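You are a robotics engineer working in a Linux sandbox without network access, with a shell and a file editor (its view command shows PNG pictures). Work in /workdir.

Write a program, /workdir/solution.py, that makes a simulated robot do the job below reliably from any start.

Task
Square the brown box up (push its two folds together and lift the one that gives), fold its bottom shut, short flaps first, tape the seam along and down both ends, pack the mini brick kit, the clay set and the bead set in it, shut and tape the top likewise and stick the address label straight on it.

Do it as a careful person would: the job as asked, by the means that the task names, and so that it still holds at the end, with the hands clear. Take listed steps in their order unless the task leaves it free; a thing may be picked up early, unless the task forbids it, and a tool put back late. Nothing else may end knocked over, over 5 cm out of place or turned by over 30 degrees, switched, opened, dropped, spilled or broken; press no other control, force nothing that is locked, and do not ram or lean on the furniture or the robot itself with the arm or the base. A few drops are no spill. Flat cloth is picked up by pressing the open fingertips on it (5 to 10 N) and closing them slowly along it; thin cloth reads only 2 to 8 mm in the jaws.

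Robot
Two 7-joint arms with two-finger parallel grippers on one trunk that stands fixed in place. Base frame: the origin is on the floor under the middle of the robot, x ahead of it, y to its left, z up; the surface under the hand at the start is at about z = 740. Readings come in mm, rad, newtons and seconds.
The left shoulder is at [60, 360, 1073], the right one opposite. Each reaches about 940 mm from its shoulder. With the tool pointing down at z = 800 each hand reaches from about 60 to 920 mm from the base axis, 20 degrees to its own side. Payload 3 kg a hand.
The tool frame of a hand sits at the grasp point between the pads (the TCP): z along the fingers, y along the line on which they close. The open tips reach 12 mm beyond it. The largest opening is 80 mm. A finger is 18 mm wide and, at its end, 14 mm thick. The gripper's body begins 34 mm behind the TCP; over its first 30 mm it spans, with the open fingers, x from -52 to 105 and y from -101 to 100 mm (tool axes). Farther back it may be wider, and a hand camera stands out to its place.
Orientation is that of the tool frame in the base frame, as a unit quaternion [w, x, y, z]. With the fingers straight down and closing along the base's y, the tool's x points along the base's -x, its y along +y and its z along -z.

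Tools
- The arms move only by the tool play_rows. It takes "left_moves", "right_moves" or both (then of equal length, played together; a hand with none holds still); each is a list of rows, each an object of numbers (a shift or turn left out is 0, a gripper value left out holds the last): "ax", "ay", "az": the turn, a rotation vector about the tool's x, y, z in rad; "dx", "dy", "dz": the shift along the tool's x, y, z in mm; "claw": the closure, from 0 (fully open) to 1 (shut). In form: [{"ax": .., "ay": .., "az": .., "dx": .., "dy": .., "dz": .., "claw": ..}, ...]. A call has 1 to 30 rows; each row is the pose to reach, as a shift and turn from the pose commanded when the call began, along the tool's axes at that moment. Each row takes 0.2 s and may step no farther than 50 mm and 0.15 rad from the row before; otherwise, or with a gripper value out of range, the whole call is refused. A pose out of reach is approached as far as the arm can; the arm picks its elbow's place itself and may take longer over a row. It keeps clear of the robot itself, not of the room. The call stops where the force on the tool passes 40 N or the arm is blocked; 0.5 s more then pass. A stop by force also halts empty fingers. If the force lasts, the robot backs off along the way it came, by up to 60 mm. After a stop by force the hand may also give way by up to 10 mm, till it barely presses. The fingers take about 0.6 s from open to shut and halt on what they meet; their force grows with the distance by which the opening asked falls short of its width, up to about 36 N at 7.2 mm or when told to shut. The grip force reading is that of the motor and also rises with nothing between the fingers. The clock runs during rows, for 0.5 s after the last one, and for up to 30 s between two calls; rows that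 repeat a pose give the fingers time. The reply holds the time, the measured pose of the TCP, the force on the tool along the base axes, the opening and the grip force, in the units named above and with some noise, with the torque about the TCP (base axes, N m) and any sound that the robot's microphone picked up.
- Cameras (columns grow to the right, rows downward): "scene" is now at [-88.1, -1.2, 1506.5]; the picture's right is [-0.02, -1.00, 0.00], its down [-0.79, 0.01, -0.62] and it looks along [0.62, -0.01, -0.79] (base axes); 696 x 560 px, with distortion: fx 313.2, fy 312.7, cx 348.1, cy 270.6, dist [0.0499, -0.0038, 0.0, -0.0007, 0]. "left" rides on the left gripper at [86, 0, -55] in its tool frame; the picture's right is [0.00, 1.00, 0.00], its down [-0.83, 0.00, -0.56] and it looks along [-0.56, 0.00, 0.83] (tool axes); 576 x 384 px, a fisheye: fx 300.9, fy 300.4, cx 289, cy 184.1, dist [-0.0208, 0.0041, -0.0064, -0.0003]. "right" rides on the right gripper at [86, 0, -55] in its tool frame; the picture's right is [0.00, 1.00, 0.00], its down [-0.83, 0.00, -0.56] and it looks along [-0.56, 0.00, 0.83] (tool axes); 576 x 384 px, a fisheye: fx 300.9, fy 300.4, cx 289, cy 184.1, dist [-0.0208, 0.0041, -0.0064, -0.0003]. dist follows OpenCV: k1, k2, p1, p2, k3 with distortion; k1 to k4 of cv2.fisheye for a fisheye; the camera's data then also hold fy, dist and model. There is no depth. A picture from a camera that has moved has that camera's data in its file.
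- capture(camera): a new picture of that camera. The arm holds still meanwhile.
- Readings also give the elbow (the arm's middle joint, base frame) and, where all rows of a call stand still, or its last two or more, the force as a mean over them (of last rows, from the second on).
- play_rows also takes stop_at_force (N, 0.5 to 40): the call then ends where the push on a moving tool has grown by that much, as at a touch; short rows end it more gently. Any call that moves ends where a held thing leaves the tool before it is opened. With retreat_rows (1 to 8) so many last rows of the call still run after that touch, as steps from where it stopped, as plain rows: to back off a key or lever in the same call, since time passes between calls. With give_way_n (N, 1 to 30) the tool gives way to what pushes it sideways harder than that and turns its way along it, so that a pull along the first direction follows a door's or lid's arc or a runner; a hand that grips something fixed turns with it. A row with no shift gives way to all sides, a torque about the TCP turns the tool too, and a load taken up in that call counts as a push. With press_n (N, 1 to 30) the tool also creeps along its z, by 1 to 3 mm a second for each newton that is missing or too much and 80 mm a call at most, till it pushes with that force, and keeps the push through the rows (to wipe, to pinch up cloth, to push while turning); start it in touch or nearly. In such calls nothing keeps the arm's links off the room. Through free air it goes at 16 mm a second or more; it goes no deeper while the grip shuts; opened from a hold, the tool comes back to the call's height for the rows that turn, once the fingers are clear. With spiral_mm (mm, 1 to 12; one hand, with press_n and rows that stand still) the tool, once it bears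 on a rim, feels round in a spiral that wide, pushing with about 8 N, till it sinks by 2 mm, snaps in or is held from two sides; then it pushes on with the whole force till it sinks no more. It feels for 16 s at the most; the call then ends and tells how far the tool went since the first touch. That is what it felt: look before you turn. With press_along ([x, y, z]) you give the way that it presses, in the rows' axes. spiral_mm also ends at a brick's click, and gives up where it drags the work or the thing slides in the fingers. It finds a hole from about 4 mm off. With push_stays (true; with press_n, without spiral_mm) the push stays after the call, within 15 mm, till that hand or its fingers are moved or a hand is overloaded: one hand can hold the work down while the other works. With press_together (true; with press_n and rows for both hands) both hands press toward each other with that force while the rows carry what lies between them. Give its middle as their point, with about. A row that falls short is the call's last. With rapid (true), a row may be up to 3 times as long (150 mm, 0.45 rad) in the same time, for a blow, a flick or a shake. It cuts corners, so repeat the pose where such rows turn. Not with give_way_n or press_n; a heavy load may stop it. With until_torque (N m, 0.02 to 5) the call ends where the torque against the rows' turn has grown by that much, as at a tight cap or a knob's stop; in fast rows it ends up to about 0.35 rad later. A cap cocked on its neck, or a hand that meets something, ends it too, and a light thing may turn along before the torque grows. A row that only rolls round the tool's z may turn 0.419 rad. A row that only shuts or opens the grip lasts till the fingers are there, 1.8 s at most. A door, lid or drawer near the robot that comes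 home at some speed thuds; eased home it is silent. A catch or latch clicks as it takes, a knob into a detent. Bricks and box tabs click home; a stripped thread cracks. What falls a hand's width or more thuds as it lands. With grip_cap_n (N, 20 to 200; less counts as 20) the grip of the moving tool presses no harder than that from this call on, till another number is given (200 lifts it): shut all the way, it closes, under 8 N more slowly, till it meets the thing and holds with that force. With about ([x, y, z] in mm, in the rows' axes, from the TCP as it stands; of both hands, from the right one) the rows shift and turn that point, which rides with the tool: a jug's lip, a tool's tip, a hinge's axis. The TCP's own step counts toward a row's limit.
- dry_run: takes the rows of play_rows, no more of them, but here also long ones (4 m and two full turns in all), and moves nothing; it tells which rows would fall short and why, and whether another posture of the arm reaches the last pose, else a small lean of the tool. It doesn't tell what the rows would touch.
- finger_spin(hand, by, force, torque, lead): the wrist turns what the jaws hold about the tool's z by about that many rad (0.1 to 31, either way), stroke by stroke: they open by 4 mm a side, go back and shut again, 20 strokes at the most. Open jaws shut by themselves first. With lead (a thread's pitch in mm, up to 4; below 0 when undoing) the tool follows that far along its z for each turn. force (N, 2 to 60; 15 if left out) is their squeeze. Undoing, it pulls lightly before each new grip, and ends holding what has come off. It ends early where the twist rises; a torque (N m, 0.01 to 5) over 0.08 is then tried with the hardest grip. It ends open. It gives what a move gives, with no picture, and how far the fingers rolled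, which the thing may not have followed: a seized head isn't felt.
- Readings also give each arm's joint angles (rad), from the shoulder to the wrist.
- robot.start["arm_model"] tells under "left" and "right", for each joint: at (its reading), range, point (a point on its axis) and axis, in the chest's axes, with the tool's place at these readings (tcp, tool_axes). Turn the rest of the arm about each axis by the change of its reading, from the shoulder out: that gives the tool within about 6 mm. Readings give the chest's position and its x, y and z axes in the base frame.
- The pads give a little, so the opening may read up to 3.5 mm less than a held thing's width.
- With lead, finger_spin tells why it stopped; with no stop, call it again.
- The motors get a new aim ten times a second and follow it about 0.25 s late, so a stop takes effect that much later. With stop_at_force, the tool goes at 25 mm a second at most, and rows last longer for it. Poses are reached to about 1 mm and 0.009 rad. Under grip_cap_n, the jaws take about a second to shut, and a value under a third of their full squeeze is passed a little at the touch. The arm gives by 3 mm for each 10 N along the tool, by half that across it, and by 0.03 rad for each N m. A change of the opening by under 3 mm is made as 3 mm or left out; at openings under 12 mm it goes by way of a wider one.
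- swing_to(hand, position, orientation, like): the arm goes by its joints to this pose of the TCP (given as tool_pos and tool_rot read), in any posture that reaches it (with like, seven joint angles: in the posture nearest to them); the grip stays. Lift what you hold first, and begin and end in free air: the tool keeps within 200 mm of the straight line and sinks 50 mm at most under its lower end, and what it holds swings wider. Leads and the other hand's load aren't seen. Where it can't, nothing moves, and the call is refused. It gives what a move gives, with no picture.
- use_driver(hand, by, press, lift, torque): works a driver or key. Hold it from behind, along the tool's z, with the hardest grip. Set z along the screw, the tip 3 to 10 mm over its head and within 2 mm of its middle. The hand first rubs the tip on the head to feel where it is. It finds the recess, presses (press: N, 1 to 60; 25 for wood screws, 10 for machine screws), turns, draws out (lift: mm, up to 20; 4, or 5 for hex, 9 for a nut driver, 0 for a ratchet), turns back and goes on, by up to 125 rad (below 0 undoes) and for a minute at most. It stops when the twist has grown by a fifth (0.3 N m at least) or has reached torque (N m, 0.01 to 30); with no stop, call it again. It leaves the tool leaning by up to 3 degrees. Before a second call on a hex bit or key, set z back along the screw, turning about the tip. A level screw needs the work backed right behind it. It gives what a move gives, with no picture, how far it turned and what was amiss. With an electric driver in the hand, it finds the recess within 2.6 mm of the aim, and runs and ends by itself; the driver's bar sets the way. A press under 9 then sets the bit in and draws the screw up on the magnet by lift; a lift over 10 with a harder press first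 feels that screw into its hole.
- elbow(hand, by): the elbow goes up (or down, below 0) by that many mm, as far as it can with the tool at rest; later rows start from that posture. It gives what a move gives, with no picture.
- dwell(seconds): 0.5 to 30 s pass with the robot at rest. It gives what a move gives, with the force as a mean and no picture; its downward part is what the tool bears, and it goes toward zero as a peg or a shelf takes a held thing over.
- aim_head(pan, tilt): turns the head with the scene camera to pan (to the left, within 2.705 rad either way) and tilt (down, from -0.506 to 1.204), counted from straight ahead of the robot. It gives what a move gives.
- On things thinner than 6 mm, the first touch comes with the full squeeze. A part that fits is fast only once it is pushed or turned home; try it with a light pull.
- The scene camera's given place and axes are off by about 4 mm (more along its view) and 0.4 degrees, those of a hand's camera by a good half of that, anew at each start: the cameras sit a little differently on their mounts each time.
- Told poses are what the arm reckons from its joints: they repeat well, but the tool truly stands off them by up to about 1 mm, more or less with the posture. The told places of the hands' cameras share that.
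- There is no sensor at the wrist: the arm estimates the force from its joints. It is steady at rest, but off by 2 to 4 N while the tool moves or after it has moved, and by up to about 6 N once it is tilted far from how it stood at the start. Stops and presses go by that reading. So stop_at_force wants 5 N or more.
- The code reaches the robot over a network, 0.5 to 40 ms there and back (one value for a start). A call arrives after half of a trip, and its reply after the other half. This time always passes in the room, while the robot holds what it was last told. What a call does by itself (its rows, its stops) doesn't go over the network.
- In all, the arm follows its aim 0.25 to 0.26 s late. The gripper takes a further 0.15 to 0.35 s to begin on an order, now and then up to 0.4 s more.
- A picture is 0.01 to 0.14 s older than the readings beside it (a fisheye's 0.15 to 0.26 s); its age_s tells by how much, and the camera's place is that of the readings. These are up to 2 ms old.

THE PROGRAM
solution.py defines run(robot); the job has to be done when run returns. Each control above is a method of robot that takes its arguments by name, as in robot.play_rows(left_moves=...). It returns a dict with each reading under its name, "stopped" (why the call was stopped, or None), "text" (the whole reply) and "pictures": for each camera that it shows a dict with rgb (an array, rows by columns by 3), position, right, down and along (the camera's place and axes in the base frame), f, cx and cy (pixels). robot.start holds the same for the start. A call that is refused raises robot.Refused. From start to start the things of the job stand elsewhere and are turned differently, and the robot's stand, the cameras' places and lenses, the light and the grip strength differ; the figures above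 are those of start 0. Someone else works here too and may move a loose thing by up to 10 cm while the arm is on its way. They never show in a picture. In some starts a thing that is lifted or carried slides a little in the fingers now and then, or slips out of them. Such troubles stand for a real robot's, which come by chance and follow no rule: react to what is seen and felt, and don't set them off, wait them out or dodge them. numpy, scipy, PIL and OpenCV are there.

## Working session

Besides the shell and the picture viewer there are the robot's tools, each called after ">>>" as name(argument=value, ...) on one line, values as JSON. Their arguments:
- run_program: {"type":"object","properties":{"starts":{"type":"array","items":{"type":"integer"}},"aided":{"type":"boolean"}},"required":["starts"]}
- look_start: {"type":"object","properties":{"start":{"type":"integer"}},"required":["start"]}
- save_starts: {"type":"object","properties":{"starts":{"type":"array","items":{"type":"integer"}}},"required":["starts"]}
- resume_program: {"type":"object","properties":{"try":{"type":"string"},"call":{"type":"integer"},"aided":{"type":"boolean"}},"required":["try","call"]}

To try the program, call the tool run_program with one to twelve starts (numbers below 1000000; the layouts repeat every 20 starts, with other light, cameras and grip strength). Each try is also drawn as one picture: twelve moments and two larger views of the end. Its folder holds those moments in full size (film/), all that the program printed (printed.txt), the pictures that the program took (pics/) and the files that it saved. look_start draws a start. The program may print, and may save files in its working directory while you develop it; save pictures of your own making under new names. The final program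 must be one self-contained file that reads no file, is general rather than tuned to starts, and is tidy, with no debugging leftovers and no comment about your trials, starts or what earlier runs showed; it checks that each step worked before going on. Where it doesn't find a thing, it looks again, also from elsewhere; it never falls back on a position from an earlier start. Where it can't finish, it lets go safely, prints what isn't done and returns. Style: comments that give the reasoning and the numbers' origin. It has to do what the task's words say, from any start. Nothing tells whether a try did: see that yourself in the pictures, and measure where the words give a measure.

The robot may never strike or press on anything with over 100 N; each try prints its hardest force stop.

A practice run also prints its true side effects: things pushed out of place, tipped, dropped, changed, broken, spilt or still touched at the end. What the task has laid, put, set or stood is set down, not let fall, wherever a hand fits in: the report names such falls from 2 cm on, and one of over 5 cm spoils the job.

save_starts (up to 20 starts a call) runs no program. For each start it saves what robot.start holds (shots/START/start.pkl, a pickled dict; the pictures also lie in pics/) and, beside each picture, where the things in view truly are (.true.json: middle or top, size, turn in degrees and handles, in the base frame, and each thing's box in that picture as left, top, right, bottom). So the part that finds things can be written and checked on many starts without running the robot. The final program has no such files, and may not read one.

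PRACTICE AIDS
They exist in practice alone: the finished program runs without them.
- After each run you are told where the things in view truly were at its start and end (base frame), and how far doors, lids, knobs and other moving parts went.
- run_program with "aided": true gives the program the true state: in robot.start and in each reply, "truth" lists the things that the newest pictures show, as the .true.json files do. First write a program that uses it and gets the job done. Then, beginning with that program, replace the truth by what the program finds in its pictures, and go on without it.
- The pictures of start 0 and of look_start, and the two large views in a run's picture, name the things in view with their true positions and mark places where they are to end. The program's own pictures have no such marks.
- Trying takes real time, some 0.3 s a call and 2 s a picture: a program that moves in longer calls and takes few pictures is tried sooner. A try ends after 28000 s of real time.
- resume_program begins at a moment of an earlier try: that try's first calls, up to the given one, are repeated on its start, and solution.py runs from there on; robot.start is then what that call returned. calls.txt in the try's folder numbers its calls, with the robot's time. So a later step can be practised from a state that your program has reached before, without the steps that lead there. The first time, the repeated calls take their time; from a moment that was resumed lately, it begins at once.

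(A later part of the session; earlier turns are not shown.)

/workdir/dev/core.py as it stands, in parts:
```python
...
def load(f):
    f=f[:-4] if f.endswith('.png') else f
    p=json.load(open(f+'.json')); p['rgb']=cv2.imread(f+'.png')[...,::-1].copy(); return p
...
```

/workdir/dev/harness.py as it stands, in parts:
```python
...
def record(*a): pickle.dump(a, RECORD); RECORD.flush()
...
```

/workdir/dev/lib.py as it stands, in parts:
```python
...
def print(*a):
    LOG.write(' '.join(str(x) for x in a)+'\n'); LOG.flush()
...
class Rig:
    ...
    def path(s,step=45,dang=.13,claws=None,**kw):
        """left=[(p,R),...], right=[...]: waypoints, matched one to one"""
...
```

```bash
cd /workdir; cat src/3_vision.py src/4_things.py
```

```text
# ---------------------------------------------------------------------------------- seeing
# Hue, saturation and brightness ranges after dividing the picture by the table's grey.  The
# saturation bounds lie half-way between a thing's own and the table's, which puts outlines right.
COLOURS = {
    "brown": ((20, 44), (0.26, 0.60), (0.2, 9)),
    "green": ((85, 160), (0.17, 9), (0.2, 9)),
    "blue": ((185, 225), (0.15, 9), (0.25, 9)),
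    "purple": ((250, 325), (0.15, 9), (0.25, 9)),
    "red": ((-16, 14), (0.45, 9), (0.3, 9)),
    "black": ((-20, 340), (0, 0.4), (0, 0.8)),
    "white": ((-20, 340), (0, 0.22), (1.24, 9)),
}
GLOSSY = ("green", "blue", "purple", "red")


class View:
    """A picture redrawn as a pinhole camera's, so that straight edges are straight."""

    FOCAL, WIDTH, HEIGHT = 300.0, 840, 560

    def __init__(self, pic, balls, cast=None, shift=0.0):
        self.eye = np.array(pic["position"], float) + shift
        self.axes = np.array([pic["right"], pic["down"], pic["along"]], float)
        self.error = 2.0 if pic["model"] == "fisheye" else 7.0  # mm on the table, from the cameras' mounts
        x, y = np.meshgrid((np.arange(self.WIDTH) - self.WIDTH / 2) / self.FOCAL,
                           (np.arange(self.HEIGHT) - self.HEIGHT / 2) / self.FOCAL)
        column, row = self.distort(pic, x, y)
        rgb = cv2.remap(cv2.GaussianBlur(pic["rgb"].astype(np.float32), (0, 0), 0.6), column, row,
                        cv2.INTER_LINEAR)
        rows, columns = pic["rgb"].shape[:2]
        self.valid = (column > 1) & (column < columns - 2) & (row > 1) & (row < rows - 2)
        rays = (np.dstack([x, y, np.ones_like(x)]) @ self.axes).astype(np.float32)
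        rays /= np.linalg.norm(rays, axis=2, keepdims=True)
        for centre, radius in balls:  # what the robot hides tells nothing
            distance = norm(centre - self.eye)
            if distance > radius:
                toward = unit(centre - self.eye).astype(np.float32)
                self.valid &= rays @ toward < math.sqrt(1 - (radius / distance) ** 2)
        ground = self.eye + rays * ((TABLE - self.eye[2]) / np.minimum(rays[..., 2:], -1e-3))
        self.near = (np.abs(ground[..., 0] - 900) < 740) & (np.abs(ground[..., 1] + 240) < 720)
        middle = self.valid & (np.abs(ground[..., 0] - 530) < 230) & (np.abs(ground[..., 1] + 150) < 400)
        self.grey = self.table_grey(rgb[middle][::7] + 1, cast)
        self.hsv = cv2.cvtColor((rgb / self.grey).astype(np.float32), cv2.COLOR_RGB2HSV)
        self.hsv[..., 0] -= 360 * (self.hsv[..., 0] > 340)

    @staticmethod
    def distort(pic, x, y):
        k, r = pic["dist"], np.hypot(x, y) + 1e-9
        if pic["model"] == "fisheye":
            t = np.arctan(r)
            scale = t * np.polyval([k[3], k[2], k[1], k[0], 1], t * t) / r
            x, y = x * scale, y * scale
        else:
            scale = np.polyval([k[4], k[1], k[0], 1], r * r)
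            x, y = (x * scale + 2 * k[2] * x * y + k[3] * (r * r + 2 * x * x),
                    y * scale + 2 * k[3] * x * y + k[2] * (r * r + 2 * y * y))
        return (pic["f"] * x + pic["cx"]).astype(np.float32), (pic["fy"] * y + pic["cy"]).astype(np.float32)

    @staticmethod
    def table_grey(samples, cast):
        """The table's colour: the median of the nearly grey samples.  A known cast is kept."""
        tint = np.log(samples / (1.0 if cast is None else cast))
        grey = samples[np.ptp(tint, axis=1) < (0.33 if cast is None else 0.15)]
        if len(grey) < 300:
            return vec(125, 120, 110) if cast is None else cast
        level = np.median(grey, 0)
        return level if cast is None else cast * level.sum() / cast.sum()

    def depth(self, points):
        return np.maximum((points - self.eye) @ self.axes[2], 15)

    def pixels(self, points):
        across = (points - self.eye) @ self.axes[:2].T
        return across / self.depth(points)[..., None] * self.FOCAL + (self.WIDTH / 2, self.HEIGHT / 2)

    def at_height(self, pixels, z):
        rays = np.c_[(pixels - (self.WIDTH / 2, self.HEIGHT / 2)) / self.FOCAL, np.ones(len(pixels))] @ self.axes
        return self.eye + rays * (z - self.eye[2]) / np.minimum(rays[:, 2:], -1e-3)

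    def mask(self, colour):
        low, high = np.array(COLOURS[colour], float).T
        hsv = self.hsv.copy()
        if colour in GLOSSY:  # glare adds white, which thins the colour as much as it brightens it
            hsv[..., 1] *= np.maximum(hsv[..., 2], 1)
        return cv2.inRange(hsv, low, high) // 255 * self.valid.astype(np.uint8)

    def silhouette(self, parts):
        image = np.zeros(self.valid.shape, np.uint8)
        for part in parts:
            hull = cv2.convexHull(np.round(self.pixels(part) * 16).astype(np.int32))
            cv2.fillConvexPoly(image, hull, 1, shift=4)
        return image

    def blobs(self, mask, bridge):
        """The outlines of the patches of a mask that lie over the work table, the largest first."""
        mask = cv2.morphologyEx(mask * self.near, cv2.MORPH_OPEN, np.ones((2, 2), np.uint8), anchor=(0, 0))
        mask = cv2.morphologyEx(mask, cv2.MORPH_CLOSE, np.ones((bridge, bridge), np.uint8))
        found = cv2.findContours(mask, cv2.RETR_EXTERNAL, cv2.CHAIN_APPROX_SIMPLE)[0]
        return sorted((c for c in found if cv2.contourArea(c) > 25), key=cv2.contourArea, reverse=True)


def sample(image, pixels):
    pixels = pixels.astype(np.float32)
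    return cv2.remap(image.astype(np.float32), pixels[..., 0], pixels[..., 1], cv2.INTER_LINEAR)


def cover(views, masks, parts):
    """The share of what the views see of the parts that lies on the masks."""
    shown = [view.silhouette(parts) * view.valid for view in views]
    return sum((area * mask).sum() for area, mask in zip(shown, masks)) / (sum(area.sum() for area in shown) + 1)


def outline(view, parts):
    """Points on the outline of a set of convex parts.

    Gives their weights on the corners, their outward normals, and the share of its edge that each stands for.
    """
    weights, normals, shares, first = [], [], [], 0
    count = sum(len(part) for part in parts)
    for part in parts:
        pixels, depth = view.pixels(part), view.depth(part)
        hull = cv2.convexHull(pixels.astype(np.float32), returnPoints=False)[:, 0]
        for a, b in zip(hull, np.roll(hull, -1)):
            edge = pixels[b] - pixels[a]
            n = min(60, round(norm(edge) / 4))
            if n and min(depth[a], depth[b]) > 15:
                share = (np.arange(n) + 0.5) / n
                w = np.zeros((n, count))
                w[:, first + a], w[:, first + b] = 1 - share, share
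                weights.append(w)
                normals += [unit((edge[1], -edge[0]))] * n
                shares += [min(norm(part[b] - part[a]) / 60, 1) / max(n, 6)] * n
        first += len(part)
    if not weights:
        return np.zeros((0, count)), np.zeros((0, 2)), np.zeros(0)
    weights, normals = np.vstack(weights), np.array(normals)
    beyond = (view.pixels(weights @ np.vstack(parts)) + 2.5 * normals)[None]
    free = (sample(view.silhouette(parts), beyond)[0] < 0.1) & (sample(view.valid, beyond)[0] > 0.9)
    return weights[free], normals[free], np.array(shares)[free]


def fit(views, masks, shape, guess, spread, reaches=(24, 16, 10, 6, 4, 4)):
    """Moves the parameters of shape(x) (convex parts) till its outline lies on the masks' edges.

    Across each point of the outline the mask is summed over a short line, which tells how far off the
    edge is.  `spread` is how far each parameter may plausibly be from the guess.  Gives the
    parameters, the share of the visible outline that lies on an edge, and their uncertainty.
    """
    guess, spread = np.array(guess, float), np.array(spread, float)
    x = guess.copy()
    for reach in reaches:
        parts = shape(x)
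        corners = np.vstack(parts)
        nudged = [np.vstack(shape(x + 0.1 * step)) for step in np.eye(len(x))]
        gram, pull = np.diag(spread ** -2), (guess - x) / spread ** 2
        seen = agreed = 0
        for view, mask in zip(views, masks):
            weights, normals, shares = outline(view, parts)
            if not len(weights):
                continue
            points = weights @ corners
            pixels, zoom = view.pixels(points), view.FOCAL / view.depth(points)
            step = np.maximum(zoom, 1)  # the lines go by pixels, or by mm where these are longer
            line = pixels[:, None] + (normals * step[:, None])[:, None] * np.arange(-reach, reach + 1)[:, None]
            profile, clear = sample(mask, line), sample(view.valid, line).min(1) > 0.9
            offset = profile.sum(1) - reach - 0.5
            edge = clear & (profile[:, 0] > 0.5) & (profile[:, -1] < 0.5)
            slope = np.column_stack([((view.pixels(weights @ c) - pixels) * normals).sum(1) for c in nudged]) * 10
            # The points of an edge err together, so a whole edge counts as three measurements.
            trust = 3 * shares * edge / (1 + (view.error * zoom) ** 2) / (1 + (offset / (0.4 * reach)) ** 2)
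            gram += slope.T @ (slope * trust[:, None])
            pull += slope.T @ (offset * step * trust)
            seen += shares @ clear
            agreed += shares @ (edge & (np.abs(offset) < 3))
        x += np.linalg.solve(gram, pull)
    return x, agreed / (seen + 0.5), np.sqrt(np.diag(np.linalg.inv(gram)))
# ---------------------------------------------------------------------------------- the things
SETS = {"brick kit": ("green", 170, 56, 40), "clay set": ("blue", 150, 52, 40), "bead set": ("purple", 130, 40, 34)}
LABEL_LENGTH, LABEL_WIDTH, FEEDER_HEIGHT = 114, 76, 75

# The tape gun lies on its side, x from the handle to the roller.
GUN_RED = [brick((-153, -25), (-26, -9), (14, 46)), drum(34, 7.5, 36, (54, 55))]
GUN_BODY = [brick((-153, -20), (-28, -6), (0, 47)), drum(34, 7.5, 55, (0, 58)), brick((60, 154), (-63, -15), (0, 56))]
GUN_GRIP, GUN_ROLLER, ROLLER_RADIUS = vec(-45, -17, 29), vec(141.5, -50.5, 29), 12

# The box: half its outer length, width and height, the board, and the flaps' length.
HALF_LONG, HALF_WIDE, HALF_HIGH, BOARD, FLAP = 123.5, 88.5, 52.75, 3.5, 86
SHORT_HINGE, LONG_HINGE = 47, 51  # heights of the flaps' creases over the box's middle
FLAT_LONG, FLAT_WIDE = 205, 137   # half the outline of the box as it comes
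FLAT_ANGLE = 2.2                  # and the angle between its walls then
FLAT = brick((-FLAT_LONG, FLAT_LONG), (-FLAT_WIDE, FLAT_WIDE), (0, 2 * BOARD))
FLAT[:4, 2] += 170 * sind(FLAT_ANGLE)  # its right fold stands off the table


class Thing:
    """Something that lies on the table: `shape` is what shows in its colour, `body` what is in the way."""

    def __init__(self, name, colour, shape, body=None, place=None):
        self.name, self.colour, self.shape, self.body, self.place = name, colour, shape, body or shape, place

    def mask(self, view):
        return view.mask(self.colour)

    def masks(self, views, place):
        """Its colour in each view.  Print leaves holes in that, so a one-piece thing's patch is filled out."""
        masks = []
        for view in views:
            mask = self.mask(view)
            if len(self.shape) == 1:
                expected = view.silhouette(placed(self.shape, place))
                size = 2 * round(math.sqrt(expected.sum()) / 8) + 3
                count, patches = cv2.connectedComponents(mask * cv2.dilate(expected, np.ones((size, size))))
                inside = np.bincount(patches[expected > 0], minlength=count)
                whole = np.bincount(patches.ravel(), minlength=count)
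                own = ((inside > 0.4 * whole) & (whole > 0.01 * expected.sum()) & (np.arange(count) > 0))[patches]
                mask = np.zeros_like(mask)
                if own.any():
                    cv2.fillConvexPoly(mask, cv2.convexHull(cv2.findNonZero(own.astype(np.uint8))), 1)
            masks.append(mask)
        return masks

    def guesses(self, views):
        """Places where a patch of its colour has about its size."""
        part = self.shape[0]
        size, middle = np.ptp(part, axis=0), part.mean(0)
        for view in views:
            for blob in view.blobs(self.mask(view), 5)[:5]:
                ground = view.at_height(blob[:, 0].astype(float), TABLE + middle[2])
                centre, sides, angle = cv2.minAreaRect(ground[:, :2].astype(np.float32))
                along = angle + 90 * (sides[1] > sides[0])
                if 0.55 * size[0] < max(sides) < size[0] + size[2] + 45 and min(sides) < size[1] + size[2] + 45:
                    for yaw in (along, along + 180)[:len(self.shape)]:
                        yield (*(centre - (turn(Z, yaw) @ middle)[:2]), yaw)

    def find(self, views):
        """Looks where it was last seen, and else everywhere.  Tells whether it was found."""
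        best, tried = (0.45, None), []
        for guess in itertools.chain([] if self.place is None else [self.place], self.guesses(views)):
            if any(norm(np.subtract(guess, other)) < 12 for other in tried):
                continue
            tried.append(guess)
            place = guess
            for reaches in ((24, 14, 10, 6), (6, 4, 4)):
                masks = self.masks(views, place)
                place, match, doubt = fit(views, masks, lambda x: placed(self.shape, x), place, (25, 25, 20), reaches)
            if match > best[0] and doubt.max() < 9 and all(cover(views, masks, [part]) > 0.5
                                                           for part in placed(self.shape, place)):
                best = (match, place)
            if best[0] > 0.8:
                break
        if best[1] is not None:
            self.place = best[1]
        return best[1] is not None


class FlatBox(Thing):
    """The box as it comes; x points to its left fold."""

    def __init__(self):
        super().__init__("brown box", "brown", [FLAT])

    def mask(self, view):
        """Without the slits between its flaps, and without the tape roll, which is nearly as brown but narrow."""
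        mask = cv2.morphologyEx(view.mask("brown"), cv2.MORPH_CLOSE, np.ones((5, 5), np.uint8))
        return cv2.morphologyEx(mask, cv2.MORPH_OPEN, cv2.getStructuringElement(cv2.MORPH_ELLIPSE, (13, 13)))


def set_of(name):
    colour, length, width, height = SETS[name]
    return Thing(name, colour, [brick((-length / 2, length / 2), (-width / 2, width / 2), (0, height))])


class Label(Thing):
    """The address label on its feeder; x points from the feeder's back to the label's free end."""

    def __init__(self):
        sheet = brick((-LABEL_LENGTH / 2, LABEL_LENGTH / 2), (-LABEL_WIDTH / 2, LABEL_WIDTH / 2),
                      (FEEDER_HEIGHT - 0.2, FEEDER_HEIGHT))
        super().__init__("address label", "white", [sheet],
                         [brick((-86, 34), (-60, 60), (0, FEEDER_HEIGHT)), brick((34, 57), (-38, 38), (0, FEEDER_HEIGHT))])

    def guesses(self, views):
        """Only white that lies on black is the label; its free end faces the robot."""
        for x, y, yaw in super().guesses(views):
            place = (x, y, 180 + wrap(yaw, 180))
            frame = [brick((-80, 25), (-55, 55), (FEEDER_HEIGHT,))]
            for view in views:
                rim = view.silhouette(placed(frame, place)) * view.valid * (1 - view.silhouette(placed(self.shape, place)))
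                if (rim * view.mask("black")).sum() > 0.45 * rim.sum() > 0:
                    yield place
                    break

    def gone(self, views):
        """Whether the feeder is bare."""
        return cover(views, [self.mask(view) for view in views], placed(self.shape, self.place)) < 0.4


class Leaflet(Thing):
    """An A3 board that leans back by 27 degrees; its place is the middle of its foot."""

    def __init__(self):
        board = np.array([(up * sind(27) + t, y, up * cosd(27)) for up in (0, 297) for y in (-210, 210) for t in (0, 2)])
        steps = [brick((z * math.tan(math.radians(27)), 195), (-210, 210), (0, z + 15)) for z in range(0, 260, 15)]
        super().__init__("leaflet", "white", [board], steps)

    def guesses(self, views):
        for view in views:
            for blob in view.blobs(view.mask("white"), 7)[:4]:
                ground = view.at_height(blob[:, 0].astype(float), TABLE)
                foot = ground[ground[:, 0] < ground[:, 0].min() + 110]
                if 620 < foot[:, 0].min() and 250 < np.ptp(foot[:, 1]) < 520:
                    yield foot[:, 0].min() + 20, (foot[:, 1].min() + foot[:, 1].max()) / 2, 0.0


def table_edge(view):
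    """The table's near edge, where the picture turns from dark to light: a point on it and its inward normal."""
    light = (view.hsv[..., 2] > 0.68) * 2.0 - 1
    along = np.arange(-450, 451, 10.0)[:, None]
    best = (-np.inf, None, None)
    for yaw, x in itertools.product(range(-25, 26), range(150, 450, 4)):
        inward, point = heading(yaw), vec(x, -150, TABLE)
        line = point + along * np.cross(Z, inward)
        sides = view.pixels(np.stack([line + inward * d for d in (5, 20, 45, -5, -12, -20)])).astype(int)
        rows, columns = sides[..., 1].clip(0, view.HEIGHT - 1), sides[..., 0].clip(0, view.WIDTH - 1)
        level = light[rows, columns] * view.valid[rows, columns].all(0)
        contrast = level[:3].sum() - level[3:].sum()
        if contrast > best[0]:
            best = (contrast, point, inward)
    return best[1:]


class Box:
    """The squared box.  `u` is its long axis (to the left), `v` the level one across it (away from the robot).

    `tilt` is its turn about u: 0 upright, 90 lying with the top flaps away from the robot, 180 on its
    top flaps.  `flaps` holds how far each flap is folded in: bottom then top, of each the short ones
    (+u, -u) and the long ones (+v, -v when upright).
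    """

    def __init__(self, place, tilt, flaps=(0,) * 8, skew=0.0):
        self.place, self.tilt, self.flaps, self.skew = np.array(place, float), tilt, np.array(flaps, float), skew
        self.u = heading(place[2])
        self.v = np.cross(self.u, Z)
        height = {0: HALF_HIGH, 90: HALF_WIDE, 180: LONG_HINGE + FLAP - 1}[tilt]
        self.centre = vec(place[0], place[1], TABLE + height)
        self.top = self.centre + Z * HALF_HIGH
        self.axes = turn(self.u, tilt) @ np.column_stack([self.v, self.u, Z])
        self.upper = slice(0, 4) if tilt == 180 else slice(4, 8)  # the flaps that point up

    @property
    def splayed(self):
        return bool(self.flaps[self.upper][2:].mean() < -45)

    def with_flaps(self, short, long):
        """The same box with its upper flaps at these angles."""
        flaps = self.flaps.copy()
        flaps[self.upper] = short, short, long, long
        return Box(self.place, self.tilt, flaps, self.skew)

    def moved(self, place, tilt=None):
        return Box(place, self.tilt if tilt is None else tilt, self.flaps, self.skew)

    def parts(self):
        """The walls as one block, and the flaps."""
        parts = [brick((-HALF_WIDE, HALF_WIDE), (-HALF_LONG, HALF_LONG), (-50.5, 50.5))]
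        sides = ((Y, HALF_LONG, SHORT_HINGE, 82), (-Y, HALF_LONG, SHORT_HINGE, 82),
                 (X, HALF_WIDE, LONG_HINGE, 120), (-X, HALF_WIDE, LONG_HINGE, 120))
        for angle, (up, (out, reach, hinge, half)) in zip(self.flaps, itertools.product((-Z, Z), sides)):
            along = up * cosd(angle) - out * sind(angle)
            side = np.cross(out, up)
            board = brick((0, FLAP), (-half, half), (-BOARD / 2, BOARD / 2))
            parts.append(out * (reach - BOARD / 2) + up * hinge + board @ [along, side, np.cross(along, side)])
        shear = np.eye(3) + np.outer(Y, X) * math.tan(math.radians(self.skew))
        return [self.centre + part @ (self.axes @ shear).T for part in parts]

    def holds(self, thing, views):
        """Whether a good part of a set's top shows through the upright box's mouth, and next to none outside it."""
        mouth = self.top + brick((-HALF_WIDE, HALF_WIDE), (-HALF_LONG, HALF_LONG), (0,)) @ self.axes.T
        inside = outside = 0
        for view in views:
            area = view.mask(thing.colour) * (view.depth(self.centre) / view.FOCAL) ** 2
            near = view.silhouette([self.top + (mouth - self.top) * 1.5])
            inside += (area * view.silhouette([mouth])).sum()
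            outside += (area * near * (1 - view.silhouette([mouth]))).sum()
        return inside > 0.2 * np.ptp(thing.shape[0], axis=0)[:2].prod() and outside < 0.1 * inside

    def refit(self, views, spread=8.0, loose=4.0):
        """The box as the views show it, and how well it matches.  `loose` is the doubt in the flaps' angles."""
        def box(x):
            return Box(x[:3], self.tilt, x[4:], x[3])

        masks = [cv2.morphologyEx(view.mask("brown"), cv2.MORPH_CLOSE, np.ones((3, 3), np.uint8)) for view in views]
        x, match, doubt = fit(views, masks, lambda x: box(x).parts(), np.r_[self.place, self.skew, self.flaps],
                              np.r_[spread, spread, spread / 2, 2.0, np.broadcast_to(loose, 8)])
        return box(x), match * (doubt[:3].max() < 3)


class Obstacles:
    """Upright blocks that stand on the table, and the table itself."""

    def __init__(self, things):
        rows = [(*thing.place, *part.min(0), *part.max(0), part.shape[0] > 8) for thing in things for part in thing.body]
        rows = np.array(rows, float).reshape(-1, 10)
        self.origin, self.cos, self.sin = rows[:, :2], np.cos(np.radians(rows[:, 2])), np.sin(np.radians(rows[:, 2]))
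        self.middle, self.half = (rows[:, 3:6] + rows[:, 6:9]) / 2, (rows[:, 6:9] - rows[:, 3:6]) / 2
        self.rounding = rows[:, 9] * self.half[:, 0]  # a drum is a block rounded by its radius

    def room(self, points):
        """The least distance from the points to any block; below 0 inside one."""
        dx, dy = (points[:, None, k] - self.origin[:, k] for k in (0, 1))
        x = np.abs(dx * self.cos + dy * self.sin - self.middle[:, 0]) - self.half[:, 0] + self.rounding
        y = np.abs(dy * self.cos - dx * self.sin - self.middle[:, 1]) - self.half[:, 1] + self.rounding
        side = np.hypot(np.maximum(x, 0), np.maximum(y, 0)) + np.minimum(np.maximum(x, y), 0) - self.rounding
        over = points[:, None, 2] - TABLE - self.middle[:, 2] - self.half[:, 2]
        return float(np.min(np.hypot(np.maximum(side, 0), np.maximum(over, 0)) + np.minimum(np.maximum(side, over), 0),
                            initial=500))


def swept(poses, points):
    """Where the points of a hand come along a path."""
    return np.vstack([p + points @ R.T for p, R in subdivide({"hand": poses}, 25, 0.2)["hand"]])


def edge_points(parts, spacing=30):
    """Points along the edges of blocks with eight corners."""
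    pairs = [(a, a | bit) for a in range(8) for bit in (1, 2, 4) if not a & bit]
    return np.vstack([np.linspace(part[a], part[b], 2 + int(norm(part[b] - part[a]) / spacing))
                      for part in parts for a, b in pairs])
```

```bash
cd /workdir; W=200 dev/lg.sh 049_start27 150 235 | sed 's/box\[.*//'; cat dev/lg.sh
```

```text
#!/bin/bash
# lg.sh run fromstep [tostep]
awk -v a="== $2 " -v b="== ${3:-999} " 'index($0,a)==1{p=1} index($0,b)==1{p=0} p' /workdir/runs/$1/log.txt | grep -v -E "capture|^  File|^    |Traceback|cpu" | sed 's/STOP.*/STOP/; s/  */ /g; s/\[ /[/g' | cut -c1-${W:-170}
```

```bash
cd /workdir; W=200 dev/lg.sh 049_start27 6 12 | sed 's/box\[.*//' | head -150; ls runs/049_start27 runs/049_start27/film
```

```text
== 6 fold_long_flaps (call 98, 122s)
 #99 124s rise L[493 -50 1130] F[1 -2 -1] w80.1 R[384 -311 1130] F[-1 0 1] w80.1 
 #100 125s enter L[494 59 1131] F[-2 -1 -2] w80.1 R[494 -421 1130] F[0 1 0] w80.1 
 #101 dry left_moves right_moves ok
 refit [439.1 -180.1 67.4] -> [439.6 -179. 67.5] skew 1.4 flaps [95. 95. 1. 1. 2. 3. 6. 6.] match 0.78 true [439. -180.5 876. -113. 90. ]
 #105 128s swing swing_to R[470 -430 1130] F[1 0 0] w80.1 qr[-0. -0.4 -0.1 2.4 -0.1 1.2 -0.1] 
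 #106 131s enter L[289 -177 1130] F[3 0 2] w80.1 T[0. 0.5 0.1] 
 #107 dry left_moves ok
 #108 135s swing swing_to R[553 -285 1130] F[0 1 0] w80.1 T[-0.4 0.1 0.3] qr[-0.3 0.1 0.4 1.7 0.2 1.8 -2.7] 
 #109 137s enter R[553 -286 1130] F[0 1 1] w24.4 T[-0.5 0.1 0.3] 
 #110 dry right_moves left_moves ok
 #111 138s approach L[289 -177 1065] F[2 0 2] w80.1 R[553 -286 1049] F[0 2 1] w24.4 T[-0.4 0. 0.2] 
 refit [439.6 -179. 67.5] -> [436.2 -179.6 68.4] skew 1.7 flaps [95. 95. 6. -0. -0. 1. 6. 2.] match 0.74 true [439. -180.5 876. -113. 90. ]
 #115 139s fold_long_flaps L[312 -186 1015] F[1 0 2] w80.1 R[520 -272 990] F[0 1 2] w24.4 T[-0.4 0. 0.3] 
 #116 144s fold_long_flaps L[392 -216 991] F[-1 1 4] w80.1 T[-0. 0.5 -0.1] R[472 -253 943] F[4 -4 13] w24.9 T[-0.5 0.2 0.3] 
 #117 145s hold_down R[472 -253 943] F[3 -4 15] w24.9 T[-0.5 0.2 0.3] 
 #118 145s hold_down R[472 -253 943] F[2 -4 18] w24.9 T[-0.5 0.2 0.3] 
 #119 147s take_over L[417 -224 954] F[-2 1 5] w80.1 T[-0. 0.4 -0.2] R[472 -253 943] F[2 -4 20] w24.9 T[-0.5 0.1 0.2] 
 #120 148s hold_down L[419 -225 950] F[0 2 2] w80.1 R[472 -252 943] F[2 -3 19] w24.9 T[-0.5 0.1 0.3] 
 #121 149s hold_down L[419 -225 947] F[0 0 4] w80.1 R[472 -252 943] F[2 -4 20] w24.9 T[-0.5 0.1 0.3] 
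 #122 150s hold_down L[420 -225 945] F[0 2 4] w80.1 R[472 -252 943] F[1 -4 20] w24.9 T[-0.5 0.1 0.3] 
 #123 150s hold_down L[419 -225 943] F[1 2 6] w80.1 R[471 -252 943] F[1 -4 20] w24.9 T[-0.5 0.1 0.2] 
 #124 151s hold_down L[420 -225 943] F[2 0 9] w80.1 R[472 -252 943] F[1 -4 20] w24.9 T[-0.5 0.1 0.2] 
 #125 152s hold_down L[420 -225 943] F[1 3 13] w80.1 R[472 -252 943] F[2 -4 19] w24.9 T[-0.5 0.1 0.2] 
 #126 152s hold_down L[420 -225 943] F[1 1 15] w80.1 R[472 -252 943] F[2 -4 19] w24.9 T[-0.5 0.1 0.2] 
 #127 153s hold_down L[420 -225 943] F[1 4 17] w80.1 R[472 -252 943] F[2 -4 18] w24.9 T[-0.5 0.1 0.2] 
 #128 155s take_over L[420 -225 943] F[2 3 16] w80.1 R[492 -261 982] F[1 2 2] w24.4 T[-0.5 0. 0.3] 
 #129 155s hold_down L[420 -225 943] F[2 3 16] w80.1 
 #130 156s hold_down L[420 -225 943] F[2 1 18] w80.1 
 #131 158s rise L[420 -225 943] F[2 1 18] w80.1 R[494 -260 1130] F[-1 2 1] w24.4 T[-0.5 -0. 0.1] 
 #132 163s enter L[420 -225 943] F[2 1 18] w80.1 R[565 -308 1160] F[0 1 0] w64.4 
 #133 dry right_moves ok
 refit [439.6 -179. 67.5] -> [441.4 -180.2 70.8] skew 1.3 flaps [90. 90. 90. 90. 2. 3. 6. 6.] match 0.75 true [441.5 -182.5 876. -110. 90. ]
== 7 fetch_gun (call 135, 163s)
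 #136 168s swing swing_to L[420 -225 943] F[2 2 18] w80.1 R[442 -616 1130] F[-1 -1 0] w64.4 qr[-2.3 1.2 2.1 2.3 -1. 1.4 -0.1] 
 #137 168s enter L[420 -225 943] F[2 1 18] w80.1 R[442 -615 1130] F[0 -1 -1] w64.4 
 #138 dry right_moves left_moves ok
 #139 170s take_gun L[420 -225 943] F[0 2 18] w80.1 R[442 -616 879] F[0 1 0] w64.4 
 find tape gun: [479.7 -592. 10.7] (0.0s) err [0.7 4. 0.7]
 #141 171s take_gun L[421 -226 943] F[1 0 17] w80.1 R[439 -617 814] F[-1 -1 0] w64.4 
 #142 174s take_gun L[421 -226 943] F[0 1 18] w80.1 R[439 -618 769] F[-2 -1 1] w64.4 
 #143 176s grip L[421 -226 943] F[0 0 17] w80.1 R[438 -617 770] F[-1 -2 1] w22.1 gun@[-43 17 14] y11 t0 g23 
 #144 182s take_gun L[421 -226 943] F[0 1 18] w80.1 R[413 -347 1225] F[0 1 -3] w22.1 T[-0.6 -0.1 0.3] gun@[-43 17 14] y-21 t76 g22 
== 8 start_tape (call 144, 182s)
 #145 182s enter L[421 -226 943] F[0 1 18] w80.1 R[413 -347 1225] F[2 1 -2] w22.1 T[-0.6 -0.1 0.3] gun@[-42 18 14] y-19 t76 g22 
 #146 dry right_moves left_moves ok
 #147 185s start_tape L[421 -226 943] F[1 1 18] w80.1 R[508 14 1155] F[0 0 -2] w22.1 T[-0.7 -0. 0.1] gun@[-42 17 14] y173 t91 g22 
 #148 187s start_tape L[421 -226 943] F[1 2 19] w80.1 R[502 -5 1065] F[1 2 -4] w22.1 T[-0.5 -0. 0.3] gun@[-42 17 15] y-132 t91 g22 
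 #149 188s roll L[421 -226 943] F[2 1 18] w80.1 R[501 -9 1065] F[1 3 -4] w22.1 T[-0.6 0.1 0.4] gun@[-42 17 15] y-132 t91 g22 
 #150 189s roll L[421 -226 943] F[1 1 18] w80.1 R[500 -12 1065] F[2 2 -3] w22.1 T[-0.6 -0.1 0.3] gun@[-42 18 15] y-133 t91 g22 
 #151 189s roll L[421 -226 943] F[2 1 18] w80.1 R[500 -14 1066] F[2 2 -3] w22.1 T[-0.5 0. 0.3] gun@[-43 17 14] y-132 t91 g22 
 #152 190s roll L[421 -226 943] F[2 1 18] w80.1 R[499 -16 1065] F[1 1 -3] w22.1 T[-0.5 -0. 0.2] gun@[-42 17 14] y-132 t91 g22 
 #153 191s roll L[421 -226 943] F[2 1 18] w80.1 R[498 -18 1066] F[3 4 -3] w22.1 gun@[-42 17 15] y-143 t91 g22 
 #154 192s roll L[421 -226 943] F[1 1 18] w80.1 R[497 -20 1065] F[3 5 -2] w22.1 gun@[-43 18 14] y-162 t91 g22 
 #155 192s roll L[421 -226 943] F[1 1 18] w80.1 R[496 -23 1065] F[2 4 -2] w22.1 gun@[-42 19 15] y148 t91 g22 | heard: rip 
 #156 193s roll L[421 -226 943] F[1 0 18] w80.1 R[495 -25 1066] F[3 6 -2] w22.4 gun@[-42 19 14] y114 t91 g22 
 #157 194s roll L[421 -226 943] F[1 1 18] w80.1 R[495 -28 1065] F[3 6 -2] w22.7 gun@[-41 19 14] y95 t91 g22 
 #158 194s roll L[421 -226 943] F[1 0 18] w80.1 R[494 -31 1065] F[2 6 -3] w23.0 gun@[-42 20 14] y84 t91 g22 
 #159 195s roll L[421 -226 943] F[1 1 18] w80.1 R[493 -32 1065] F[2 7 -2] w23.0 T[0.1 -0.3 0.4] gun@[-42 21 14] y80 t90 g22 
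 #160 196s roll L[421 -226 943] F[1 0 18] w80.1 R[493 -33 1076] F[3 5 -4] w23.2 gun@[-42 21 14] y74 t90 g22 
 #161 197s roll L[421 -226 943] F[1 0 18] w80.1 R[493 -34 1087] F[2 5 -4] w23.2 gun@[-41 20 14] y73 t90 g22 | heard: rip 
 #162 198s roll L[421 -226 943] F[1 1 18] w80.1 R[493 -34 1099] F[2 5 -4] w23.5 gun@[-41 21 14] y71 t90 g22 | heard: rip 
 #163 199s roll L[421 -226 943] F[1 0 18] w80.1 R[492 -34 1110] F[2 5 -3] w23.5 gun@[-42 21 13] y71 t90 g22 
 #164 203s start_tape L[421 -226 943] F[1 1 18] w80.1 R[467 -107 1129] F[2 2 -2] w22.1 T[-0.8 -0.1 0.4] gun@[-44 17 14] y73 t91 g22 | heard: rip 
 #165 204s roll L[421 -226 943] F[1 1 19] w80.1 R[468 -107 1127] F[2 1 -2] w22.1 T[-0.8 -0.1 0.4] gun@[-43 18 15] y72 t90 g22 
 #166 204s roll L[421 -226 943] F[1 1 18] w80.1 R[468 -107 1126] F[2 1 2] w22.1 T[-0.6 -0.2 0.3] gun@[-44 17 15] y72 t90 g22 
 #167 205s roll L[421 -226 943] F[2 0 18] w80.1 R[468 -106 1125] F[2 1 4] w22.1 T[-0.4 -0.3 0.2] gun@[-44 18 14] y72 t90 g22 
 #168 206s roll L[421 -226 943] F[1 1 18] w80.1 R[468 -107 1125] F[2 2 5] w22.1 T[-0.3 -0.3 0.4] gun@[-44 17 15] y72 t90 g22 
 #169 206s roll L[421 -226 943] F[1 1 18] w80.1 R[466 -113 1125] F[2 3 7] w22.1 T[-0.2 -0.2 0.4] gun@[-44 17 14] y72 t90 g22 
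 #170 207s roll L[421 -226 943] F[1 1 18] w80.1 R[463 -120 1125] F[2 2 8] w22.1 gun@[-44 18 14] y72 t90 g22 
 #171 208s roll L[421 -226 943] F[1 0 18] w80.1 R[461 -127 1126] F[2 2 5] w22.1 T[-0.2 -0.2 0.4] gun@[-44 18 15] y72 t90 g21 
== 9 make_way (call 171, 208s)
 #172 210s make_way L[389 -151 952] F[3 1 2] w80.1 R[461 -127 1125] F[2 2 6] w22.4 T[-0.3 -0.2 0.3] gun@[-44 19 15] y71 t90 g22 | heard: rip 
 #173 211s hold_down L[388 -151 947] F[3 1 1] w80.1 R[461 -127 1125] F[1 2 6] w22.4 T[-0.3 -0.2 0.3] gun@[-44 19 15] y71 t90 g22 
 #174 212s hold_down L[388 -151 944] F[2 1 0] w80.1 R[461 -127 1125] F[1 2 6] w22.4 T[-0.3 -0.2 0.3] gun@[-44 19 15] y71 t90 g22 
 #175 213s hold_down L[388 -151 943] F[2 2 5] w79.8 R[461 -127 1125] F[1 2 6] w22.4 T[-0.3 -0.2 0.3] gun@[-44 19 15] y71 t90 g22 
 #176 213s hold_down L[388 -151 943] F[2 2 10] w80.1 R[461 -127 1125] F[2 2 6] w22.4 T[-0.3 -0.2 0.3] gun@[-44 19 15] y71 t90 g22 
 #177 214s hold_down L[388 -151 943] F[2 3 15] w80.1 R[461 -127 1125] F[2 2 6] w22.4 T[-0.3 -0.3 0.3] gun@[-44 19 15] y71 t90 g22 
 #178 215s hold_down L[388 -152 943] F[2 4 17] w80.1 R[461 -127 1125] F[2 2 6] w22.4 T[-0.3 -0.2 0.3] gun@[-44 19 14] y71 t90 g22 
== 10 finish_tape (call 178, 215s)
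 #179 215s roll L[388 -152 943] F[1 4 18] w80.1 R[461 -127 1125] F[1 2 3] w22.1 T[-0.4 -0.2 0.3] gun@[-44 19 15] y71 t90 g22 
 #180 216s roll L[388 -152 943] F[2 4 17] w80.1 R[461 -127 1125] F[2 2 5] w22.1 T[-0.4 -0.2 0.3] gun@[-44 18 14] y71 t90 g23 
 #181 217s roll L[388 -152 943] F[2 4 18] w80.1 R[453 -151 1123] F[1 3 6] w22.1 T[-0.2 -0.3 0.3] gun@[-44 18 15] y71 t90 g22 | heard: rip 
 #182 218s roll L[388 -152 943] F[2 3 17] w80.1 R[444 -174 1121] F[2 2 5] w22.1 T[-0.2 -0.2 0.3] gun@[-44 18 15] y71 t90 g22 | heard: rip 
 #183 220s roll L[388 -152 943] F[3 3 17] w80.1 R[436 -198 1118] F[2 2 5] w22.1 T[-0.2 -0.2 0.4] gun@[-44 18 14] y71 t90 g22 | heard: rip 
 #184 221s roll L[388 -152 943] F[2 3 17] w80.1 R[428 -222 1115] F[2 2 6] w22.1 T[0.1 -0.3 0.5] gun@[-44 18 14] y71 t90 g22 | heard: rip 
 #185 222s roll L[388 -152 943] F[2 4 18] w80.1 R[420 -245 1112] F[3 2 5] w22.1 T[-0.2 -0.3 0.5] gun@[-44 18 14] y71 t90 g22 | heard: rip 
 #186 223s roll L[388 -152 943] F[1 4 18] w80.1 R[411 -269 1108] F[3 2 4] w22.1 T[-0. -0.3 0.5] gun@[-44 18 14] y71 t90 g22 | heard: rip 
 #187 224s roll L[388 -152 943] F[2 3 17] w80.1 R[403 -293 1104] F[2 2 6] w22.4 T[0. -0.4 0.4] gun@[-44 18 14] y70 t90 g22 | heard: rip 
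 #188 225s roll L[388 -152 943] F[2 2 17] w80.1 R[395 -316 1099] F[2 2 5] w22.4 T[0.1 -0.3 0.4] gun@[-44 18 14] y71 t90 g22 
 #189 226s roll L[388 -152 943] F[2 3 17] w80.1 R[387 -339 1095] F[2 4 4] w22.4 T[0.1 -0.3 0.5] gun@[-44 19 14] y71 t90 g22 | heard: rip 
 #190 227s roll L[388 -152 943] F[2 3 17] w80.1 R[379 -362 1090] F[1 1 3] w22.4 gun@[-44 19 14] y71 t90 g22 | heard: rip 
 #191 228s roll L[388 -152 943] F[2 3 18] w80.1 R[371 -384 1084] F[1 2 5] w22.4 gun@[-43 19 14] y71 t90 g22 | heard: rip 
 #192 230s roll L[388 -152 943] F[1 3 18] w80.1 R[364 -408 1078] F[2 2 4] w22.7 T[-0. -0.3 0.3] gun@[-44 19 14] y70 t90 g22 | heard: rip 
 #193 234s finish_tape L[388 -152 943] F[2 3 18] w80.1 R[345 -459 1027] F[0 -1 -1] w22.1 T[-0.9 -0.2 0.2] gun@[-44 17 15] y70 t90 g22 
 #194 234s roll L[388 -152 943] F[2 3 17] w80.1 R[346 -458 1028] F[0 -3 0] w22.1 T[-1.3 -0.3 0.2] gun@[-44 17 15] y70 t90 g22 
 #195 235s roll L[388 -152 943] F[2 2 17] w80.1 R[346 -457 1028] F[0 -3 -2] w22.1 T[-1.3 -0.1 0.2] gun@[-45 17 14] y70 t90 g22 
 #196 236s roll L[388 -152 943] F[2 3 18] w80.1 R[346 -455 1028] F[0 -4 -2] w22.4 T[-1.2 -0.1 0.2] gun@[-45 16 14] y70 t90 g22 
 #197 236s roll L[388 -152 943] F[2 2 17] w80.1 R[347 -454 1028] F[0 -4 -2] w22.4 T[-1.2 -0. 0.2] gun@[-45 16 14] y70 t90 g22 
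 #198 237s roll L[388 -152 943] F[2 3 18] w80.1 R[347 -453 1028] F[0 -4 -2] w22.7 T[-1.3 -0.1 0.3] gun@[-46 16 14] y70 t90 g22 
 #199 238s roll L[388 -152 943] F[2 3 18] w80.1 R[348 -452 1028] F[0 -4 -3] w23.0 T[-1.2 0. 0.3] gun@[-46 15 14] y69 t90 g22 
 #200 239s roll L[388 -152 943] F[2 4 18] w80.1 R[348 -451 1028] F[0 -4 -2] w23.0 T[-1.2 -0.1 0.3] gun@[-46 14 14] y69 t90 g22 
 #201 240s roll L[388 -152 943] F[2 3 18] w80.1 R[348 -450 1018] F[0 -3 0] w23.0 T[-1.4 -0.2 0.3] gun@[-46 14 13] y69 t90 g22 
 #202 240s roll L[388 -152 943] F[2 3 18] w80.1 R[349 -450 1008] F[0 -3 -1] w23.0 T[-1.3 0. 0.4] gun@[-46 14 14] y69 t90 g22 
 #203 241s roll L[388 -152 943] F[2 3 18] w80.1 R[349 -450 998] F[0 -3 -3] w23.2 T[-1.2 0.1 0.3] gun@[-47 14 14] y69 t90 g22 
 #204 242s roll L[388 -152 943] F[1 3 18] w80.1 R[349 -450 989] F[-1 -3 -2] w23.2 T[-1.2 0.1 0.3] gun@[-46 14 14] y69 t90 g22 
== 11 cut_tape (call 204, 242s)
 #205 243s cut_tape L[388 -152 943] F[2 2 17] w80.1 R[353 -439 1001] F[0 -3 -3] w23.5 T[-1.1 0.2 0.1] gun@[-46 14 13] y69 t90 g23 
 #206 244s cut_tape L[388 -152 943] F[2 3 17] w80.1 R[356 -428 1014] F[2 -1 -4] w23.5 T[-0.8 0. 0.1] gun@[-47 14 14] y69 t90 g22 
 #207 245s cut_tape L[388 -152 943] F[1 4 18] w80.1 R[360 -417 1025] F[2 -1 -3] w23.5 T[-0.9 -0.2 0.2] gun@[-46 13 14] y68 t90 g22 
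 #208 246s cut_tape L[388 -152 943] F[2 2 16] w80.1 R[364 -404 1035] F[1 0 -3] w23.5 T[-0.8 -0.2 0.2] gun@[-47 13 13] y68 t90 g22 
 #209 246s cut_tape L[388 -152 943] F[2 3 18] w80.1 R[368 -391 1044] F[0 -1 -3] w23.5 T[-0.8 -0.2 0.1] gun@[-47 13 14] y68 t89 g22 | heard: snap 
 #210 248s cut_tape L[388 -152 943] F[2 3 17] w80.1 R[353 -436 1044] F[2 2 -3] w23.5 T[-0.7 -0.1 0.3] gun@[-46 14 13] y68 t89 g22 
 #211 250s cut_tape L[388 -152 943] F[2 3 18] w80.1 R[356 -426 1180] F[1 1 -3] w23.2 T[-0.7 -0.1 0.2] gun@[-46 14 14] y68 t89 g22 
 #212 251s cut_tape L[388 -152 1003] F[2 0 1] w80.1 gun@[-47 13 13] y68 t89 g22 
<run_path>.Trouble: the tape did not take all the way

 #213 252s clear_hands L[388 -152 1033] F[2 -1 0] w80.1 gun@[-47 14 13] y68 t89 g22 
 #214 253s rise L[388 -152 1130] F[2 -1 0] w80.1 gun@[-47 14 13] y68 t89 g22 
 #215 254s grip L[388 -152 1130] F[2 0 1] w80.1 gun@[-47 14 13] y68 t89 g22 
 #216 256s clear_hands R[358 -427 1210] F[1 0 -3] w23.2 T[-0.7 -0. 0.1] gun@[-47 14 14] y68 t89 g22 
 #217 257s set_down R[414 -347 1225] F[1 1 -2] w22.1 T[-0.6 0. 0.3] gun@[-46 17 15] y-18 t75 g22 
 #218 264s set_down R[436 -618 801] F[0 -2 -3] w22.1 gun@[-45 18 16] y11 t8 g22 
 #219 266s set_down R[440 -617 784] F[0 -1 -4] w22.1 gun@[-45 17 16] y11 t2 g22 
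 #220 266s feel R[440 -617 781] F[-2 -2 -3] w22.1 gun@[-46 17 17] y11 t2 g22 
 #221 267s feel R[440 -617 778] F[-1 -2 -3] w22.1 gun@[-46 17 16] y11 t2 g22 
 #222 268s feel R[440 -617 776] F[-1 -1 -3] w22.1 gun@[-45 17 16] y11 t2 g22 
 #223 268s feel R[439 -617 773] F[-1 -2 -1] w22.1 gun@[-46 17 17] y11 t1 g22 
 #224 269s feel R[439 -617 772] F[-1 -1 0] w22.1 gun@[-46 17 17] y11 t1 g22 
 #225 270s feel R[439 -617 770] F[-1 -2 0] w22.1 gun@[-46 17 16] y11 t0 g22 
 #226 271s feel R[439 -617 770] F[-2 -2 5] w22.1 gun@[-46 17 16] y11 t0 g22 
 #227 272s grip R[439 -618 770] F[-1 -1 0] w36.1 
 #228 274s set_down R[439 -617 868] F[-1 -2 0] w36.1 
 #229 275s grip R[440 -616 868] F[-1 -2 -1] w80.1 
 #230 278s rise L[388 -152 1130] F[2 -1 2] w80.1 R[439 -618 1129] F[0 -1 0] w80.1 
 #231 281s enter L[489 118 1130] F[1 1 -2] w80.1 R[501 -440 1130] F[0 2 1] w80.1 T[-0.5 0.1 0.3] 
 #232 dry left_moves right_moves ok
 find tape gun: [487. -586. 11.5] (0.0s) err [3. 5. 0.5]
 #236 283s enter L[497 61 1130] F[0 -2 -1] w80.1 R[497 -421 1129] F[0 1 0] w80.1 
 #237 dry left_moves right_moves ok
 refit [441.4 -180.2 70.8] -> [439.5 -182.1 70.1] skew 2.4 flaps [91. 90. 88. 84. 2. 3. 6. 6.] match 0.83 true [439. -182. 876. -110. 90.]
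 #241 285s enter L[490 119 1129] F[2 0 2] w80.1 R[501 -441 1130] F[0 2 1] w80.1 
 #242 dry left_moves right_moves ok
 find brick kit: [309.6 194.6 86.2] (0.1s) err [-4.4 -2.4 -0.8]
 find clay set: [425.3 193. 113.5] (0.0s) err [-0.7 -3. 0.5]
 find bead set: [692.9 -50.9 6.2] (0.0s) err [0.9 2.1 -1.8]
== 6 fold_long_flaps (call 245, 285s)
 #246 286s enter L[495 57 1130] F[2 1 -3] w80.1 R[495 -422 1129] F[0 1 0] w80.1 
 #247 dry left_moves right_moves ok
 refit [439.5 -182.1 70.1] -> [439.8 -182.4 69.8] skew 2.3 flaps [91. 90. 86. 83. 2. 3. 7. 7.] match 0.84 true [439. -182. 876. -110. 90.]
runs/049_start27:
calls.txt
film
film.png
log.txt
marks.pkl
pics
printed.txt
record.pkl
solution.py

runs/049_start27/film:
00_0s.png
01_24s.png
02_78s.png
03_107s.png
04_153s.png
05_206s.png
06_285s.png
07_353s.png
08_437s.png
09_451s.png
10_524s.png
11_609s.png
```

```bash
cd /workdir; python - <<'E'
import sys; sys.path.insert(0,'dev')
import pickle
R=pickle.load(open('runs/049_start27/record.pkl','rb'))
print(type(R), len(R))
r=R[-1] if isinstance(R,list) else None
print(type(r))
print(r.keys() if isinstance(r,dict) else [type(x) for x in r])
E
cat dev/rec.py; ls runs/049_start27/pics | head -80 | tr '\n' ' '
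```

```text
<class 'tuple'> 4
<class 'NoneType'>
exec(open('/workdir/dev/core.py').read())
H=open('/workdir/dev/harness.py').read(); exec(H[H.index('def freeze'):])
def records(run):
    f=open(f'/workdir/runs/{run}/record.pkl','rb'); out=[]
    while True:
        try: out.append(pickle.load(f))
        except EOFError: break
    return out
class Rec:
    def __init__(s,run):
        s.run=run; s.R=records(run); s.meta={a[1]:a for a in s.R if a[0]=='view'}; s.cache={}
        files=sorted(glob.glob(f'/workdir/runs/{run}/pics/*.png'),key=lambda f:int(os.path.basename(f).split('_')[0]))
        s.files={}; ks=[k for k in s.meta]
        for k in ks:
            for f in files:
                if f not in s.files.values() and np.allclose(json.load(open(f[:-4]+'.json'))['position'],s.meta[k][2]['position'],atol=.06): s.files[k]=f; break
    def view(s,n):
        if n not in s.cache:
            _,_,pic,balls,*cast=s.meta[n]; pic=dict(pic,rgb=cv2.imread(s.files[n])[...,::-1].copy()); s.cache[n]=View(pic,balls,*cast); s.cache[n].cam=s.files[n].split('_')[-1][:-4]
        return s.cache[n]
def true_box(T):
    if 'brown box back wall' not in T: return None
    a,b=np.array(T['brown box']['centre']),np.array(T['brown box back wall']['centre']); c=(a+b)/2
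    return vec(c[0],c[1],wrap(T['brown box']['yaw']-90,180)+90)
000_left.json 000_left.png 000_right.json 000_right.png 000_scene.json 000_scene.png 006_scene.json 006_scene.png 007_left.json 007_left.png 008_right.json 008_right.png 011_scene.json 011_scene.png 012_left.json 012_left.png 013_right.json 013_right.png 020_scene.json 020_scene.png 021_left.json 021_left.png 022_right.json 022_right.png 066_scene.json 066_scene.png 067_left.json 067_left.png 068_right.json 068_right.png 076_scene.json 076_scene.png 077_left.json 077_left.png 078_right.json 078_right.png 100_scene.json 100_scene.png 101_left.json 101_left.png 102_right.json 102_right.png 106_scene.json 106_scene.png 107_left.json 107_left.png 108_right.json 108_right.png 118_scene.json 118_scene.png 119_left.json 119_left.png 120_right.json 120_right.png 129_scene.json 129_scene.png 130_left.json 130_left.png 131_right.json 131_right.png 154_scene.json 154_scene.png 155_right.json 155_right.png 160_right.json 160_right.png 262_scene.json 262_scene.png 263_left.json 263_left.png 264_right.json 264_right.png 267_scene.json 267_scene.png 268_left.json 268_left.png 269_right.json 269_right.png 272_scene.json 272_scene.png Traceback (most recent call last):
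  File "<stdin>", line 7, in <module>
TypeError: 'NoneType' object is not iterable
```

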